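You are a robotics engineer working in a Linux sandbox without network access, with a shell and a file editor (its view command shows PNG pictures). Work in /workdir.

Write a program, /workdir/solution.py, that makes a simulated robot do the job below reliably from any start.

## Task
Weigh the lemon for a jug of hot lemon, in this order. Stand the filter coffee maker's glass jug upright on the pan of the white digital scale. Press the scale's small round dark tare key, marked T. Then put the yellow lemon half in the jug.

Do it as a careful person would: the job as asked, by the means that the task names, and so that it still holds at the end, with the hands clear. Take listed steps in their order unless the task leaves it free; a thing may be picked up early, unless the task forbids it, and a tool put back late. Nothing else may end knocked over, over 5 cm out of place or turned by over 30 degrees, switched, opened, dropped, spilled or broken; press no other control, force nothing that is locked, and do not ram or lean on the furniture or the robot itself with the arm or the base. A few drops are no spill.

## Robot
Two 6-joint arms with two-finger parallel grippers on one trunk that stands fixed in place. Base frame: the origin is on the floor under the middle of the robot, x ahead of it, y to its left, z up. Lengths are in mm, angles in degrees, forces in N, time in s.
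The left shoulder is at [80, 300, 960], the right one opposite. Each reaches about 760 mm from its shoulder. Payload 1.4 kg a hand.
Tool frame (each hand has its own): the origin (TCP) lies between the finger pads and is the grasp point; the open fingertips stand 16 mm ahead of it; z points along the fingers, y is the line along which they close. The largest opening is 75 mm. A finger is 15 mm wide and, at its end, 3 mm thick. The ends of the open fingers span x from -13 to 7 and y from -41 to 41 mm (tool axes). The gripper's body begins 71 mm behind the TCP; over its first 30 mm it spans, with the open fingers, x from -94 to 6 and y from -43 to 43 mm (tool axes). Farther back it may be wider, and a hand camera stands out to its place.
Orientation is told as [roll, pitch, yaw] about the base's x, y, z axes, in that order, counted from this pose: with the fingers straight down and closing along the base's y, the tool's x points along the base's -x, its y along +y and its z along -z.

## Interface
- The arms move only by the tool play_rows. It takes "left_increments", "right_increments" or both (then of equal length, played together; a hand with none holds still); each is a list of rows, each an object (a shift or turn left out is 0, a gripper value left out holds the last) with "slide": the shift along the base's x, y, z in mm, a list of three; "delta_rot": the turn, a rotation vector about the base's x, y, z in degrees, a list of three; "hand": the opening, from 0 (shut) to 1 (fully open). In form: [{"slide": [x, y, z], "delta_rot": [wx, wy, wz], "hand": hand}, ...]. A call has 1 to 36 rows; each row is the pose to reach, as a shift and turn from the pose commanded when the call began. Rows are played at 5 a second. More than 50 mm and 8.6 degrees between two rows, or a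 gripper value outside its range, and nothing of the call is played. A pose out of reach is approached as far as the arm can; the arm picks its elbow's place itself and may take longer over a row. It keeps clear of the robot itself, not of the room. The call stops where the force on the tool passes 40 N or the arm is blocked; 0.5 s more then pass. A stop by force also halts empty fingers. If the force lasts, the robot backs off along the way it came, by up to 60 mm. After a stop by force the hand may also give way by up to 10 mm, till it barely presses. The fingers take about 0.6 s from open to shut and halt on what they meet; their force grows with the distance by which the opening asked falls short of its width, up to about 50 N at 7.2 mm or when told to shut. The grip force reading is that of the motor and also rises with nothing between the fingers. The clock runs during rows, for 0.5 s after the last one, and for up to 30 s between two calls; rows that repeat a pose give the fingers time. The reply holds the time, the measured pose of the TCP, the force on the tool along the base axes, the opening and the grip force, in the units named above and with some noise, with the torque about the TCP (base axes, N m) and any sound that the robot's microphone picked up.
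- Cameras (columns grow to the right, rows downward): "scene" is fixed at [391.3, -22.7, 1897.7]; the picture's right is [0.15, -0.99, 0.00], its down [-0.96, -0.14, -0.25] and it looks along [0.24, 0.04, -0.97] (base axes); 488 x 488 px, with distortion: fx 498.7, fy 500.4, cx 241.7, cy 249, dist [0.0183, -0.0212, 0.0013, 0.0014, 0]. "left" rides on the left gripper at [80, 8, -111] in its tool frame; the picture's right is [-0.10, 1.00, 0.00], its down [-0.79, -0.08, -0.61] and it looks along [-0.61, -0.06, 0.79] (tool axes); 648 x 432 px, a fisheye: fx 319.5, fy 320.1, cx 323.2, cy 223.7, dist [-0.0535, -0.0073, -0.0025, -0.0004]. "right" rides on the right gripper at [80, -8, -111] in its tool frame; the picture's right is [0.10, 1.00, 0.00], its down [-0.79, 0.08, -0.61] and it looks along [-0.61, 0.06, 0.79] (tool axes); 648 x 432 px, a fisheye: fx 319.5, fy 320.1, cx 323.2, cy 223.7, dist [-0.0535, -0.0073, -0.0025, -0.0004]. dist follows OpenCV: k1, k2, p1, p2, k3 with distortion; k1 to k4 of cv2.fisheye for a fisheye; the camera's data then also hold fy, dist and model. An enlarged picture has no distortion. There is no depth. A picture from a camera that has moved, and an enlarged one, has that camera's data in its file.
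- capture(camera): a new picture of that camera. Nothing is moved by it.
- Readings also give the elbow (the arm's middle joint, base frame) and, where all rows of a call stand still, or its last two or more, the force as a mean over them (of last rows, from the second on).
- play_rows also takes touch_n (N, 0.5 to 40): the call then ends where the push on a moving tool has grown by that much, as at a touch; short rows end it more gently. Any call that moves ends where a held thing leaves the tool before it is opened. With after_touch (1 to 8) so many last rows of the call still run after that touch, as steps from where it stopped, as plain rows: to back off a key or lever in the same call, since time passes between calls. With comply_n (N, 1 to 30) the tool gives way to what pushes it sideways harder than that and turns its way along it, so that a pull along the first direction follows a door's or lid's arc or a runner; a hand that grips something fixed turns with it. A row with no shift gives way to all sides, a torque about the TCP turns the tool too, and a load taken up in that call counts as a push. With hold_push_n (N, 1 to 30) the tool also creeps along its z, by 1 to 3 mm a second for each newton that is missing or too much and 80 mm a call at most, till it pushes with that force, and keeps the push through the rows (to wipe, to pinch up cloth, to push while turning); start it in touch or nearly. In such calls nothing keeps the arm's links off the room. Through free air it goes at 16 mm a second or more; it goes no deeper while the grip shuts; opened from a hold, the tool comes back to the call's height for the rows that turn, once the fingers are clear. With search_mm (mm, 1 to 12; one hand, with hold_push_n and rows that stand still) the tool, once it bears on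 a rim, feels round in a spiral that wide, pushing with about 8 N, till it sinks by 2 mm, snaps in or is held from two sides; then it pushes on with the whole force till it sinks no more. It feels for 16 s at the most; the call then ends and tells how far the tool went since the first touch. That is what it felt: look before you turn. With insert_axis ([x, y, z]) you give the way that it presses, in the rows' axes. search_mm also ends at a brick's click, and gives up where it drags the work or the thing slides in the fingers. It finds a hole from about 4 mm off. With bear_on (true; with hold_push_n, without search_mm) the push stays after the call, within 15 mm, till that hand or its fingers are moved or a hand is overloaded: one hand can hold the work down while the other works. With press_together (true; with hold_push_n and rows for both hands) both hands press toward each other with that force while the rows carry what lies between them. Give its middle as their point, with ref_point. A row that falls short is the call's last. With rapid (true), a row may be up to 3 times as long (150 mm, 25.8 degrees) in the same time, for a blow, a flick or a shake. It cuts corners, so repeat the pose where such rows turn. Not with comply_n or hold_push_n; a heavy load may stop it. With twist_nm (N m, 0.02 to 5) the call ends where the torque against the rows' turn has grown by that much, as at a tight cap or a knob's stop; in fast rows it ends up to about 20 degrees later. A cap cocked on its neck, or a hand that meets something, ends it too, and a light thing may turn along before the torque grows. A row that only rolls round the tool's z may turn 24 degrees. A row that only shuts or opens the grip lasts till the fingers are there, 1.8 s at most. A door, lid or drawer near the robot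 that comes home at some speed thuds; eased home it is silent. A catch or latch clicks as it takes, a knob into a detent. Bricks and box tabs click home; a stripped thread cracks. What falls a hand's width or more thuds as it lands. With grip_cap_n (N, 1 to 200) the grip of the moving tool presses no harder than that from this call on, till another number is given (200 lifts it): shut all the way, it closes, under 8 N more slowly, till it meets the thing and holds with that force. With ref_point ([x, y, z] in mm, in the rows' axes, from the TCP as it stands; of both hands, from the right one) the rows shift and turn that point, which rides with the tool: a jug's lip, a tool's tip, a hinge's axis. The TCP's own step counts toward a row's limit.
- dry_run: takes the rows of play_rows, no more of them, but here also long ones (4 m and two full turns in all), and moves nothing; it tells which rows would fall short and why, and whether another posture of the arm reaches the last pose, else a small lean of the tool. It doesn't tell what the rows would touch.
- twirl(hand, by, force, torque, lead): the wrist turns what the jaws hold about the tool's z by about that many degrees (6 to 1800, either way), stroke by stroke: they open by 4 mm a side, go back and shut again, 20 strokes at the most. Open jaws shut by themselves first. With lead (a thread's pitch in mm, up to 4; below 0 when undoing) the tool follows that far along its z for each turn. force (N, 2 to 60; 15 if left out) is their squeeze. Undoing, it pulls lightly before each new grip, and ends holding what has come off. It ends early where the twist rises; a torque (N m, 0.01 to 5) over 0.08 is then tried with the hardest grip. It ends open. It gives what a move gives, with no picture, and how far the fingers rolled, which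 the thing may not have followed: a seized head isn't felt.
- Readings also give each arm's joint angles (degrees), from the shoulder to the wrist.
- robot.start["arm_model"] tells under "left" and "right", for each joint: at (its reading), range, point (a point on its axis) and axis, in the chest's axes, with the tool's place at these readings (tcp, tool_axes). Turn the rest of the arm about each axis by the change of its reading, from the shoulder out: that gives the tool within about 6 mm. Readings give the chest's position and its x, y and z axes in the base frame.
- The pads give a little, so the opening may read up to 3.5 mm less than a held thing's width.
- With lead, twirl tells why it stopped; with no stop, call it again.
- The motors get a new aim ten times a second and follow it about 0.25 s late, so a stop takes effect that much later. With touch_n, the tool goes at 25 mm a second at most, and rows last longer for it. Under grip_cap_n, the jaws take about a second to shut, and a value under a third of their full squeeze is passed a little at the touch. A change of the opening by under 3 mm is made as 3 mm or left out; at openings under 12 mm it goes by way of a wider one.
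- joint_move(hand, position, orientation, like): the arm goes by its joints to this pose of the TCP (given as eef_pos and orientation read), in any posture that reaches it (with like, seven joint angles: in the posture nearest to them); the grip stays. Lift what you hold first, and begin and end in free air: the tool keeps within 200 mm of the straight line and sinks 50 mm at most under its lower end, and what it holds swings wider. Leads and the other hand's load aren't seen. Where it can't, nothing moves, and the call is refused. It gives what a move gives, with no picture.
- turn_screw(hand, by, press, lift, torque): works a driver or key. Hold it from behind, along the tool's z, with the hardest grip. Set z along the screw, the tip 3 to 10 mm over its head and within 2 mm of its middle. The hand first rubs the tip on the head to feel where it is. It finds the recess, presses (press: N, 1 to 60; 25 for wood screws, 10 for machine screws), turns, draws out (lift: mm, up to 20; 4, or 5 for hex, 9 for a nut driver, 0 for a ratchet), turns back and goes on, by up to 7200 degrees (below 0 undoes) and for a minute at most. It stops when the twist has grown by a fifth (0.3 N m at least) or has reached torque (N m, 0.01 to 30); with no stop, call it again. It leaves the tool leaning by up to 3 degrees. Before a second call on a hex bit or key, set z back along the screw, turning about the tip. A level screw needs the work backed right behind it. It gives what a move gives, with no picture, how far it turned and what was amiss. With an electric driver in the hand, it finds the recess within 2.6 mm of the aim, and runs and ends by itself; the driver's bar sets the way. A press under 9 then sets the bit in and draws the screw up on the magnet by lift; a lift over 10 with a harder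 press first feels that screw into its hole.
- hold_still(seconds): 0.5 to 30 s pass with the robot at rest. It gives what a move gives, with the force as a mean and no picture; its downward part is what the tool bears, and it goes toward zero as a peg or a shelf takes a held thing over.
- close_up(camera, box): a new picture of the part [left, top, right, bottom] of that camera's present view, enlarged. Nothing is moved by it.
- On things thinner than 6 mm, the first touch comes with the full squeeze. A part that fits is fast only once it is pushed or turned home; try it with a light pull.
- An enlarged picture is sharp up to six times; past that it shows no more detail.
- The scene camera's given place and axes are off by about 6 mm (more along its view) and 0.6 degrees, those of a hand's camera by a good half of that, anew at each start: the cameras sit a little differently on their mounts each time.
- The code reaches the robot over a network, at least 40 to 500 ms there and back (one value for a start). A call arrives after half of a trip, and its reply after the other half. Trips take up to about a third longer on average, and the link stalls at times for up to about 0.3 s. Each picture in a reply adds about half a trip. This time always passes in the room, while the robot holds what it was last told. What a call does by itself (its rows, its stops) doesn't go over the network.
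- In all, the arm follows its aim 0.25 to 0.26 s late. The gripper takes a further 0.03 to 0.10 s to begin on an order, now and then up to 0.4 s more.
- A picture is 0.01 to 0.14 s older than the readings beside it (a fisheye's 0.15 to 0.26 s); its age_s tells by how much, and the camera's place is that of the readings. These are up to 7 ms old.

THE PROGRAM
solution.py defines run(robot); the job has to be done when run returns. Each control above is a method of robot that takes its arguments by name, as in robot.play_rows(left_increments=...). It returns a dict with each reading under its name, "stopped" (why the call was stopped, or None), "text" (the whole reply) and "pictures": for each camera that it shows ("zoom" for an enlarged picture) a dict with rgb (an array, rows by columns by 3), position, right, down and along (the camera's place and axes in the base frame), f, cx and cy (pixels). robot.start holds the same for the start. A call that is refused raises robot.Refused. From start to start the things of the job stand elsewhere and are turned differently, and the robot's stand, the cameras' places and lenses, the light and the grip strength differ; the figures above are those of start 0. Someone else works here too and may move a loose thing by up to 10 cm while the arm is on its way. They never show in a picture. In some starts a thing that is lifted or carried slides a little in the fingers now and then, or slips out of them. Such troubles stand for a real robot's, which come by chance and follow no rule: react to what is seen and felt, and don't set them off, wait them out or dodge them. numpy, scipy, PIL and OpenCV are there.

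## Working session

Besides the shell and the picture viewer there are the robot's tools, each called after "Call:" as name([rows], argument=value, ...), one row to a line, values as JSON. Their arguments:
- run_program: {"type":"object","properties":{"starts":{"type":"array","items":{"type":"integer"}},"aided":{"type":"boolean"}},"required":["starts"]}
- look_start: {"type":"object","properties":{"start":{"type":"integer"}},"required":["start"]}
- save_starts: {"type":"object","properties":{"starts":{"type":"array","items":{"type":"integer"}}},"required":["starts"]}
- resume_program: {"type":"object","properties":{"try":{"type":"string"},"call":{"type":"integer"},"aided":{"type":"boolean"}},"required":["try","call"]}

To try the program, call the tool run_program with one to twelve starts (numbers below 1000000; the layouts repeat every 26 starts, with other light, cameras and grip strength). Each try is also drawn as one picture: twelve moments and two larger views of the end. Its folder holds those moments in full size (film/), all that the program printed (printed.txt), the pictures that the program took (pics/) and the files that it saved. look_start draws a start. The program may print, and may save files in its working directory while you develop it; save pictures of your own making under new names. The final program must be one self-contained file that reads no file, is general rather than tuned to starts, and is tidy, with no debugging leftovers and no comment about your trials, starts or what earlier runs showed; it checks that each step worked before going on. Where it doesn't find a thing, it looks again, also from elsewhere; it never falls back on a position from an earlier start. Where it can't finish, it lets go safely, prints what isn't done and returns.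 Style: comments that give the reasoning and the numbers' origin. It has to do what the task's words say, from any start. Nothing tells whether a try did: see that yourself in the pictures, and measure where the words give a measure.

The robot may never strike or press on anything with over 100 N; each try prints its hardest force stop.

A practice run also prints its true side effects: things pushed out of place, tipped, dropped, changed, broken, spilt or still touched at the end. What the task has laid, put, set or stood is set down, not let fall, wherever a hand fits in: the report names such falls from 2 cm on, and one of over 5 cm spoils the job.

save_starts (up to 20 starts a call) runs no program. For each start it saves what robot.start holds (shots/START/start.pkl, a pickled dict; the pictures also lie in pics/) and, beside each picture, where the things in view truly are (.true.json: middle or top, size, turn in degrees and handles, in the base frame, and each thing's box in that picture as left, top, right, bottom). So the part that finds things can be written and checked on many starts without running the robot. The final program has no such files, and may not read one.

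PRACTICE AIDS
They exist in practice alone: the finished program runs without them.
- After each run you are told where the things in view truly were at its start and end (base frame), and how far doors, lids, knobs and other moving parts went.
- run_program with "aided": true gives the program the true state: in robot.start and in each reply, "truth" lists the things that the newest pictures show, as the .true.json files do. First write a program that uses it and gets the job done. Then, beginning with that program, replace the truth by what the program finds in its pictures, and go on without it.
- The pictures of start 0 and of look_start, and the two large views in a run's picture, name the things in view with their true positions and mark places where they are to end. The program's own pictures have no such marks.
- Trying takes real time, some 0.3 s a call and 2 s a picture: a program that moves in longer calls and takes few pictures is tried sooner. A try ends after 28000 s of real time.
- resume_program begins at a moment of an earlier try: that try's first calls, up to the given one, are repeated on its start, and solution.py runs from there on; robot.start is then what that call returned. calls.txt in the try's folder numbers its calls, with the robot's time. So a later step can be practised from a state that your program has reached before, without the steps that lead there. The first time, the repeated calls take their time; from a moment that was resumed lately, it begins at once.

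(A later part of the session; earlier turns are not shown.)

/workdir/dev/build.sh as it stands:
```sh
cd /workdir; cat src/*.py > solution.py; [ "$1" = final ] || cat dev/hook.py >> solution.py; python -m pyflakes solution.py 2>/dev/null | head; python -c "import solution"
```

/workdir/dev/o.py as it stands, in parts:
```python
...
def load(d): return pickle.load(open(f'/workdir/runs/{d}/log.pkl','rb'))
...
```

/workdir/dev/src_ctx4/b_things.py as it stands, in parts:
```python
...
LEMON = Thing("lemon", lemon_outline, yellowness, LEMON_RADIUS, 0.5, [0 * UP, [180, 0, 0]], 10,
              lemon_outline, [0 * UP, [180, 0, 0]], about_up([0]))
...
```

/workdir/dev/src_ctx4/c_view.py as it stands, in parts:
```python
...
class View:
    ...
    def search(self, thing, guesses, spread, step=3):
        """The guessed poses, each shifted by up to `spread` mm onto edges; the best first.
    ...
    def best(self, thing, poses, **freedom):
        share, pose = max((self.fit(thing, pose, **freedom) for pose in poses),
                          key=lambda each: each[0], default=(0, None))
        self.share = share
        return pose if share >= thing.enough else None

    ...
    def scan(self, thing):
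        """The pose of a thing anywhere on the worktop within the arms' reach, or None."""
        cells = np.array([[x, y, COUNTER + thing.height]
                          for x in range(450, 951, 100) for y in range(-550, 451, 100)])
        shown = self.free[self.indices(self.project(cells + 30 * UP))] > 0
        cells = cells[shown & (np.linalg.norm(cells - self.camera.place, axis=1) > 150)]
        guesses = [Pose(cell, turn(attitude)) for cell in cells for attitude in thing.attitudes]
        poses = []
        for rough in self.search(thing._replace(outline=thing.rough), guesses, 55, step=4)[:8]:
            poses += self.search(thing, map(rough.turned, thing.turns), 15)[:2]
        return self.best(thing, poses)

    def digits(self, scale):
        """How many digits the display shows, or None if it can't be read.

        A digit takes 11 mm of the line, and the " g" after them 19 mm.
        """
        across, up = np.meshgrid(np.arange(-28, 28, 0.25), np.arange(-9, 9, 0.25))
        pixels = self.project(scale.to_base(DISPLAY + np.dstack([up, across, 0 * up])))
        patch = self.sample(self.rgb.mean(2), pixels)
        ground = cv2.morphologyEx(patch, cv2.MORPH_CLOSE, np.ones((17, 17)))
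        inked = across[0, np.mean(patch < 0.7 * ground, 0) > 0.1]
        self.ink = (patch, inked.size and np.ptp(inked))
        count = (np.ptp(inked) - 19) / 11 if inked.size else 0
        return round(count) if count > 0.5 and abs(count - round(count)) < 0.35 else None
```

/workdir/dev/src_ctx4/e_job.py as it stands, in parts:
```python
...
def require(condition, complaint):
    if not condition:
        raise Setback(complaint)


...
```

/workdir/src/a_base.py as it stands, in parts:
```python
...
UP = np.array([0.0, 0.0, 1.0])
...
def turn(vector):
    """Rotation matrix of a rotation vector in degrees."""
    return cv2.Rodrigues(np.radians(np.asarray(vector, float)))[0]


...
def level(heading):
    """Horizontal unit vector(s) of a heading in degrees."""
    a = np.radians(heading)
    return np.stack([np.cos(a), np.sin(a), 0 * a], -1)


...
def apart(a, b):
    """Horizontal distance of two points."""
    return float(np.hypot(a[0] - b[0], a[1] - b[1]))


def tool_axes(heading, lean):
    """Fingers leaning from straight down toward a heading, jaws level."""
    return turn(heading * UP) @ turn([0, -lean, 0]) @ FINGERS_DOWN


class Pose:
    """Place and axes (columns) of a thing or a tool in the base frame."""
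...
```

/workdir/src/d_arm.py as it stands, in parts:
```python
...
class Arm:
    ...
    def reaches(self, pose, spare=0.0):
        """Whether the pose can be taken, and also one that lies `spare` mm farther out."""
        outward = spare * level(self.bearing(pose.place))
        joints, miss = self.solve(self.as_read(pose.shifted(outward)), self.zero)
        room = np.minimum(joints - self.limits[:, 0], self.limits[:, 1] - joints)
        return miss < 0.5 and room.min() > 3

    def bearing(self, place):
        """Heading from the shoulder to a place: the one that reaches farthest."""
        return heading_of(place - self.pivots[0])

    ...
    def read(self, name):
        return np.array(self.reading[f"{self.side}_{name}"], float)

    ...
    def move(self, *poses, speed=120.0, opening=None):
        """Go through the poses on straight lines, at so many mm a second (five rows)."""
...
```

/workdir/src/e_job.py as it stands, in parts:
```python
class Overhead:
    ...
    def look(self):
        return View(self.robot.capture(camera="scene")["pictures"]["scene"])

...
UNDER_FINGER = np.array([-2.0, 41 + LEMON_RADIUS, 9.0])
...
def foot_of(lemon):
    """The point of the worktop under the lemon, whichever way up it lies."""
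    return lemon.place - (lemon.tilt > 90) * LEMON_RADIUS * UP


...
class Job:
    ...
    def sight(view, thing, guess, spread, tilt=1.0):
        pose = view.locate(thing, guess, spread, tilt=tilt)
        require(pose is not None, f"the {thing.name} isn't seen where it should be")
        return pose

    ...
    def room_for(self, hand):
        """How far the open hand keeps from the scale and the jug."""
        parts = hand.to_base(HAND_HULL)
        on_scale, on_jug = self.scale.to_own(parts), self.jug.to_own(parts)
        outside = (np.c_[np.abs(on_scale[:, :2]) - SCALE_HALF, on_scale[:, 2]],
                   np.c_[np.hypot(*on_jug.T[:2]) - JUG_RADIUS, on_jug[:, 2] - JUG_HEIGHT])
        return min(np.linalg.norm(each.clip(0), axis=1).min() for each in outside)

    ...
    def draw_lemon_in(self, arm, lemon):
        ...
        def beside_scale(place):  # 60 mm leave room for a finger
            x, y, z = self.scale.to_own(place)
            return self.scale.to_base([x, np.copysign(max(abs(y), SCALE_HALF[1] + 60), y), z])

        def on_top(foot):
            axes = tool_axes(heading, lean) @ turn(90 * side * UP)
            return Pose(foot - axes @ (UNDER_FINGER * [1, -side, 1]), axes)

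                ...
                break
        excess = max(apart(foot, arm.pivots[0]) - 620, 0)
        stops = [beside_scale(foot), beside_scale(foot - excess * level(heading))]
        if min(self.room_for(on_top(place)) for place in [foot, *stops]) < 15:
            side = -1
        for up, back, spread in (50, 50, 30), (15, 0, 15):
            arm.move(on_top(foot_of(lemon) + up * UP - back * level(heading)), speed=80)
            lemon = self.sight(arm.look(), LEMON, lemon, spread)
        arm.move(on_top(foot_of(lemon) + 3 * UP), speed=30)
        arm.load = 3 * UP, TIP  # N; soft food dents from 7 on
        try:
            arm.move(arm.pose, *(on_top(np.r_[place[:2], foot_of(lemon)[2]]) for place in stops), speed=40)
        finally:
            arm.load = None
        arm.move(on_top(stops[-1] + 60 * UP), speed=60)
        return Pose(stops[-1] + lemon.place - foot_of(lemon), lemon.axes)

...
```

View /workdir/runs/023_start3/film.png

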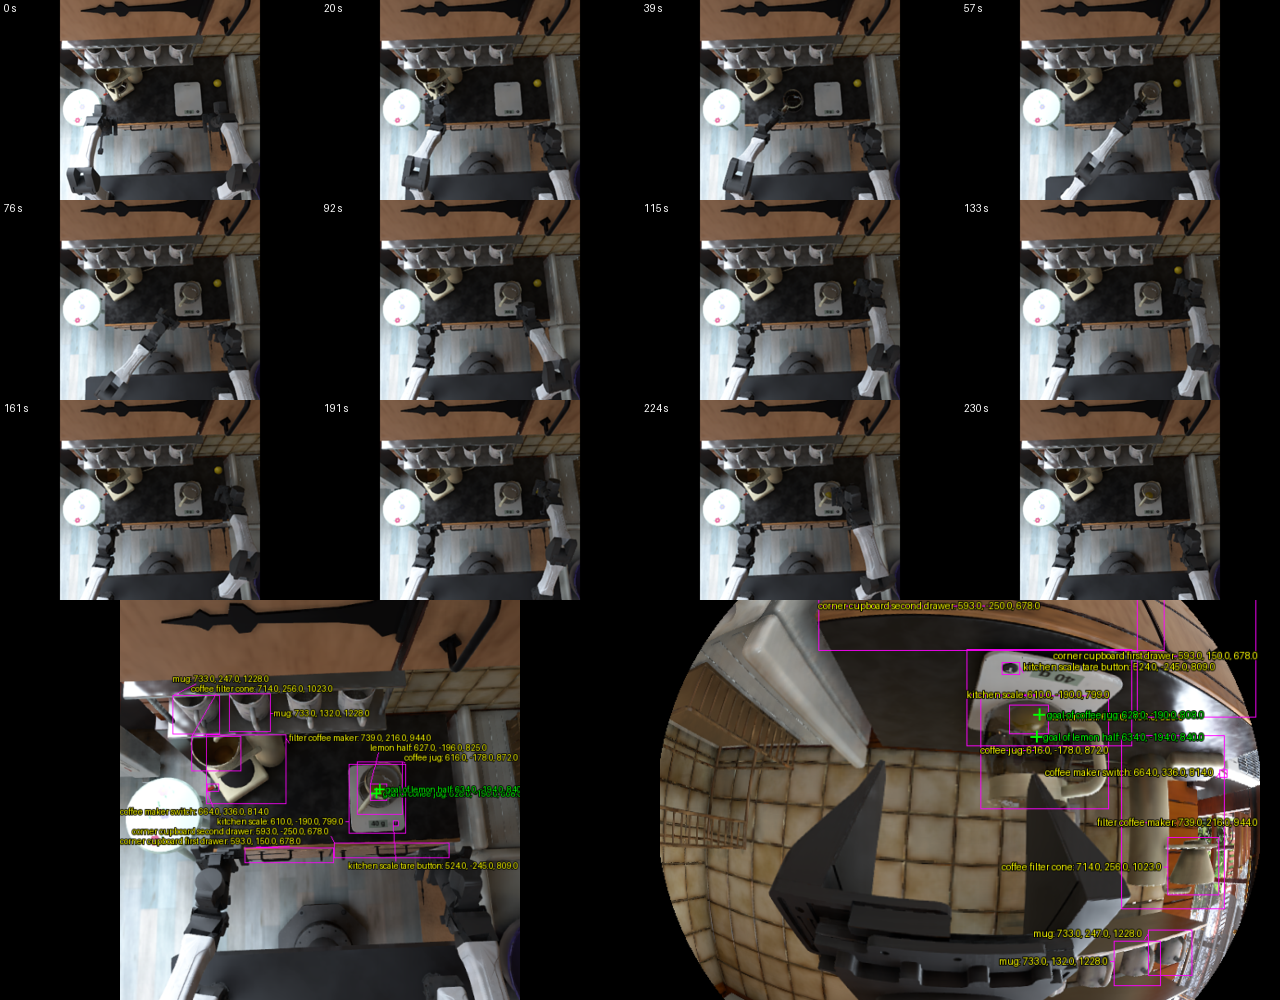

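```bash
cd /workdir && python - <<'E'
import pickle,numpy as np
np.set_printoptions(precision=1,suppress=True,linewidth=200)
st,v,m=pickle.load(open('runs/023_start3/log.pkl','rb'))
print(np.array(st['arm_model']['right']['range'])[[0,1,3,4,5,6]].T)
for x in m[-42:-22]: print(x[0],x[1],x[3],'cmd-j',x[4]-x[3],'trail',x[5])
E
grep -n "^ *8[4-9]\b" runs/023_start3/calls.txt | cut -c1-300; ls runs/023_start3 runs/023_start3/pics | head -90 | tr '\n' ' '
```

```text
[[-148.  -88.    2.  -88.    2. -118.]
 [ 173.  118.  175.   88.  178.  118.]]
right move [  7.7  11.5 111.8  19.3  92.4   3.3] cmd-j [ 0.3 -0.4  0.3  0.5  0.4  0.4] trail [ 0.2 -0.6  0.5  0.4  0.3  0.2]
right move [  0.8 -14.6 128.3  21.3  92.1   2.4] cmd-j [-0.5 -0.7  0.7  0.3 -0.5 -0.1] trail [-0.2 -0.6  0.5  0.4 -0.3 -0.2]
right go_by_joints [  0.8 -14.6 128.4  21.2  92.    2.3] cmd-j [-0.2 -0.1  0.2  0.  -0.2  0.1] trail [0. 0. 0. 0. 0. 0.]
right move [  0.8 -14.7 128.3  21.3  92.1   2.7] cmd-j [-0.4 -0.6  0.7 -0.1 -0.5  0.1] trail [-0.2 -0.6  0.5  0.  -0.3  0.2]
right move [-8.  46.3 69.2 20.5 91.5  2.2] cmd-j [-0.2  1.  -0.8  0.5  0.4  0.4] trail [-0.2  0.8 -0.7  0.4  0.3  0.2]
right move [-8.  58.3 60.  13.9 91.5  2.2] cmd-j [-0.2  0.5 -0.1 -0.8  0.4  0.3] trail [-0.2  0.9 -0.7 -0.4  0.3  0.2]
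right settle [-8.  58.3 60.  13.9 91.5  2.2] cmd-j [-0.2  0.5 -0.1 -0.8  0.4  0.3] trail [-0.2  0.9 -0.7 -0.4  0.3  0.2]
right move [-8.2 39.8 81.2 11.4 91.6  2.3] cmd-j [-0.1 -1.   0.6 -0.6  0.2  0.2] trail [-0.2 -0.8  0.6 -0.4  0.3  0.2]
right move [  0.6 -14.9 128.7  21.   92.2   2.8] cmd-j [ 0.1 -0.4  0.4  0.6 -0.1 -0. ] trail [ 0.2 -0.6  0.5  0.4  0.3  0.2]
right go_by_joints [  0.4 -14.9 128.7  20.9  91.7   2.4] cmd-j [ 0.2  0.2 -0.1  0.3  0.1  0.1] trail [0. 0. 0. 0. 0. 0.]
right move [  0.7 -14.3 128.5  21.4  92.    2.5] cmd-j [ 0.1  0.2 -0.4  0.2  0.1  0. ] trail [ 0.2  0.6 -0.5  0.4  0.3  0. ]
right move [-7.8 46.7 68.7 20.8 91.7  2. ] cmd-j [-0.2  0.6 -0.2 -0.   0.3  0.6] trail [-0.2  0.8 -0.7  0.4  0.3  0.2]
right move [-12.9  63.2  74.9 -40.4  85.6  91.5] cmd-j [ 0.2  0.8 -0.3 -1.   0.2  0.2] trail [ 0.2  1.  -0.9 -0.4  0.3  0.2]
right move [-12.3  80.   43.5 -30.   86.7  91.4] cmd-j [ 0.3  2.2 -0.2  2.6 -0.2  0.4] trail [ 0.2  1.1 -1.   0.4  0.3  0.2]
right move [-12.2  81.7  41.5 -31.5  86.6  91. ] cmd-j [ 0.4  2.7  0.5  3.1 -0.5  0.9] trail [ 0.2  1.1 -1.   0.4 -0.3  0.2]
right move [-13.7  58.  103.2 -60.5  84.4  90. ] cmd-j [-0.2 -0.1  1.2  1.4  0.1  0.3] trail [-0.2 -0.9  0.7 -0.4 -0.3 -0.2]
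right move [-13.6  48.  105.2 -54.9  85.2  91.3] cmd-j [-0.3 -0.9  0.4  0.1 -0.2  0.3] trail [-0.2 -0.9  0.7  0.4  0.3  0.2]
right move [-8.2 37.1 84.8 14.4 91.6  2.5] cmd-j [ 0.3  0.6 -0.4  0.2  0.4 -0.4] trail [ 0.2  0.8 -0.6  0.4  0.3 -0.2]
right move [-12.7  63.   75.6 -41.3  85.4  91.1] cmd-j [ 0.3  0.8 -0.7 -0.2  0.3  0.6] trail [ 0.2  1.  -0.9 -0.4  0.3  0.2]
right move [-11.9  81.8  43.  -27.2  85.3  91.6] cmd-j [-0.2  0.7 -0.5  0.2  0.7  0.2] trail [ 0.2  1.1 -1.   0.4  0.3  0.2]
84:84 140.2 s play_rows
85:85 140.4 s capture
86:86 143.5 s play_rows
87:87 143.7 s capture
88:88 146.6 s play_rows
89:89 152.9 s play_rows
runs/023_start3: calls.txt film film.png log.pkl log.txt pics printed.txt solution.py  runs/023_start3/pics: 000_left.json 000_left.png 000_right.json 000_right.png 000_scene.json 000_scene.png 002_left.json 002_left.png 003_left.json 003_left.png 005_right.json 005_right.png 006_right.json 006_right.png 007_scene.json 007_scene.png 009_left.json 009_left.png 012_left.json 012_left.png 014_left.json 014_left.png 017_left.json 017_left.png 024_left.json 024_left.png 026_left.json 026_left.png 029_left.json 029_left.png 031_left.json 031_left.png 034_left.json 034_left.png 036_left.json 036_left.png 039_left.json 039_left.png 041_left.json 041_left.png 052_left.json 052_left.png 059_left.json 059_left.png 064_scene.json 064_scene.png 065_zoom.json 065_zoom.png 067_right.json 067_right.png 070_right.json 070_right.png 072_right.json 072_right.png 076_right.json 076_right.png 077_zoom.json 077_zoom.png 082_scene.json 082_scene.png 083_zoom.json 083_zoom.png 085_right.json 085_right.png 088_right.json 088_right.png 090_right.json 090_right.png 095_scene.json 095_scene.png 096_zoom.json 096_zoom.png 098_right.json 098_right.png 101_right.json 101_right.png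 104_right.json 104_right.png 106_right.json 
```

```bash
cd /workdir && ls runs/023_start3/pics | grep png | tail -22 | tr '\n' ' '; cat dev/o.py; python dev/o.py 023_start3 42 43 45 46
```

```text
083_zoom.png 085_right.png 088_right.png 090_right.png 095_scene.png 096_zoom.png 098_right.png 101_right.png 104_right.png 106_right.png 113_right.png 115_right.png 118_right.png 124_right.png 126_right.png 129_right.png 136_right.png 138_right.png 151_scene.png 152_zoom.png 153_scene.png 154_zoom.png # overlay montage: o.py rundir [view indices...]
exec(open('/workdir/dev/p.py').read())
TH=dict(jug=JUG,scale=SCALE,lemon=LEMON,fingers=FINGERS)
def load(d): return pickle.load(open(f'/workdir/runs/{d}/log.pkl','rb'))
def mk(e):
    v=View(e['pic']); v.camera=Pose(*e['cam']); v.free=v.free if e['free'] is None else np.unpackbits(e['free'])[:v.free.size].reshape(v.free.shape); return v
def tile(e,i,w=324,h=250,pose=None):
    v=mk(e); th=TH.get(e['thing'],SCALE); P=pose or (e['pose'] and Pose(*e['pose']))
    if P is None: im=cv2.resize(v.rgb.astype(np.uint8),(w,h))
    elif e['thing']=='digits': im=cv2.resize(draw(v,th,P),(w,h))
    else:
        px=v.edges(th.outline,P)[1].clip(0,v.size); k=min(w/(np.ptp(px[:,0])+40),h/(np.ptp(px[:,1])+40),3)
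        im=crop(draw(v,th,P,k=k),(px.min(0)+px.max(0))/2*k,w,h)
    if v.camera.axes[2,1]>0 and P is not None: im=im[::-1,::-1].copy()
    cv2.putText(im,f"{i} {e['thing']} {e['share']:.2f}",(3,14),0,.5,(0,255,255),1); return im
if __name__=='__main__' and len(sys.argv)>1 and sys.argv[0].endswith('/o.py'):
    ims=[]
    for a in sys.argv[1:]:
        if 'start' in a: st,V,M=load(a)
        elif a=='all': ims+=[tile(e,i) for i,e in enumerate(V)]
        else: ims.append(tile(V[int(a)],int(a)))
    mont(ims,min(len(ims),5))
```

View /workdir/dev/a.png

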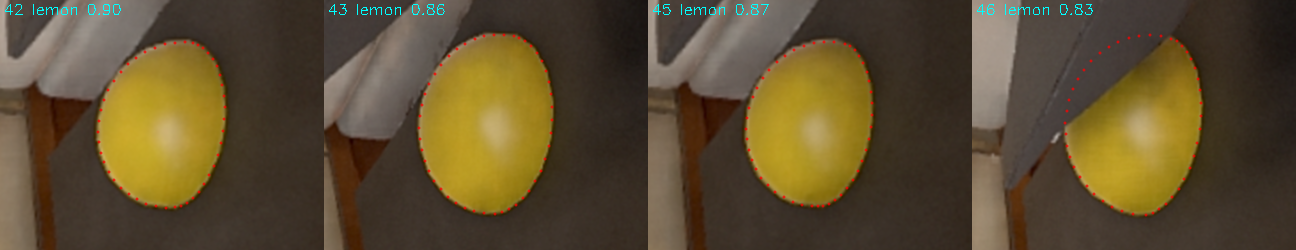

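```bash
cd /workdir && python - <<'E'
import cv2,numpy as np
a=[cv2.imread(f'runs/023_start3/pics/{n}_right.png') for n in (106,118)]
cv2.imwrite('dev/a.png',np.hstack([np.rot90(x,-1) for x in a]))
E
ls runs/023_start3/film
```

```text
00_0s.png
01_20s.png
02_39s.png
03_57s.png
04_76s.png
05_92s.png
06_115s.png
07_133s.png
08_161s.png
09_191s.png
10_224s.png
11_230s.png
```

View /workdir/dev/a.png

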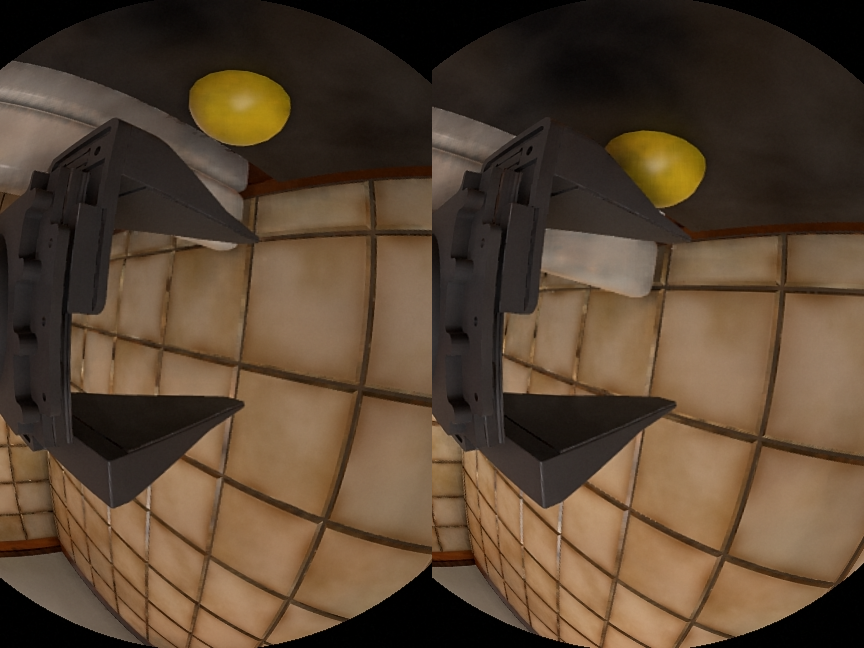

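```bash
cd /workdir && python - <<'E'
p='src/e_job.py'; s=open(p).read()
old=s[s.index("        def on_top(foot):\n"):s.index("        arm.move(on_top(foot_of(lemon) + 3 * UP), speed=30)")]
new='''        def on_top(foot, axes):
            return Pose(foot - axes @ (UNDER_FINGER * [1, -np.sign(axes[2, 1]), 1]), axes)

        foot = foot_of(lemon)
        heading = arm.bearing(foot)
        excess = max(apart(foot, arm.pivots[0]) - 620, 0)
        stops = [beside_scale(foot), beside_scale(foot - excess * level(heading))]
        # The wrist keeps as far to the left as the jug allows: on the right is the sink's wall.
        options = [tool_axes(heading + swing, lean) @ turn(roll * UP) for roll in (90, -90)
                   for swing in (-20, -10, 0, 15) for lean in range(60, 86, 5)]
        options = [axes for axes in options if arm.reaches(on_top(foot, axes), spare=15)]
        require(options, "the lemon lies out of reach")
        axes = max(options, key=lambda axes: min(15, *(self.room_for(on_top(place, axes))
                                                       for place in [foot, *stops])))
        for up, back, spread in (50, 50, 30), (15, 0, 15):
            arm.move(on_top(foot_of(lemon) + up * UP - back * level(heading), axes), speed=80)
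            lemon = self.sight(arm.look(), LEMON, lemon, spread)
'''
s=s.replace(old,new)
s=s.replace("arm.move(on_top(foot_of(lemon) + 3 * UP), speed=30)","arm.move(on_top(foot_of(lemon) + 3 * UP, axes), speed=30)")
s=s.replace("arm.move(arm.pose, *(on_top(np.r_[place[:2], foot_of(lemon)[2]]) for place in stops), speed=40)",
"arm.move(arm.pose, *(on_top(np.r_[place[:2], foot_of(lemon)[2]], axes) for place in stops),\n                     speed=40)")
s=s.replace("arm.move(on_top(stops[-1] + 60 * UP), speed=60)","arm.move(on_top(stops[-1] + 60 * UP, axes), speed=60)")
open(p,'w').write(s)
p='src/c_view.py'; s=open(p).read()
s=s.replace("""            poses += self.search(thing, map(rough.turned, thing.turns), 15)[:2]
        return self.best(thing, poses)""","""            poses += self.search(thing, map(rough.turned, thing.turns), 15)[:2]
        # Among so many places, chance agrees with more of an outline than it does in one.
        return self.best(thing._replace(enough=thing.enough + 0.06), poses)""")
s=s.replace("        self.share = share\n","").replace("        self.ink = (patch, inked.size and np.ptp(inked))\n","")
open(p,'w').write(s)
E
sh dev/build.sh; sed -n '/def draw_lemon_in/,/def take_lemon/p' src/e_job.py
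```

```text
    def draw_lemon_in(self, arm, lemon):
        """Drag the lemon under the back of a finger to where it can be gripped.

        Rolled on its side, the hand has its camera beside it: it can lie flatter, and so
        reaches 100 mm farther.
        """
        def beside_scale(place):  # 60 mm leave room for a finger
            x, y, z = self.scale.to_own(place)
            return self.scale.to_base([x, np.copysign(max(abs(y), SCALE_HALF[1] + 60), y), z])

        def on_top(foot, axes):
            return Pose(foot - axes @ (UNDER_FINGER * [1, -np.sign(axes[2, 1]), 1]), axes)

        foot = foot_of(lemon)
        heading = arm.bearing(foot)
        excess = max(apart(foot, arm.pivots[0]) - 620, 0)
        stops = [beside_scale(foot), beside_scale(foot - excess * level(heading))]
        # The wrist keeps as far to the left as the jug allows: on the right is the sink's wall.
        options = [tool_axes(heading + swing, lean) @ turn(roll * UP) for roll in (90, -90)
                   for swing in (-20, -10, 0, 15) for lean in range(60, 86, 5)]
        options = [axes for axes in options if arm.reaches(on_top(foot, axes), spare=15)]
        require(options, "the lemon lies out of reach")
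        axes = max(options, key=lambda axes: min(15, *(self.room_for(on_top(place, axes))
                                                       for place in [foot, *stops])))
        for up, back, spread in (50, 50, 30), (15, 0, 15):
            arm.move(on_top(foot_of(lemon) + up * UP - back * level(heading), axes), speed=80)
            lemon = self.sight(arm.look(), LEMON, lemon, spread)
        arm.move(on_top(foot_of(lemon) + 3 * UP, axes), speed=30)
        arm.load = 3 * UP, TIP  # N; soft food dents from 7 on
        try:
            arm.move(arm.pose, *(on_top(np.r_[place[:2], foot_of(lemon)[2]], axes) for place in stops),
                     speed=40)
        finally:
            arm.load = None
        arm.move(on_top(stops[-1] + 60 * UP, axes), speed=60)
        return Pose(stops[-1] + lemon.place - foot_of(lemon), lemon.axes)

    def take_lemon(self, arm, lemon):
```

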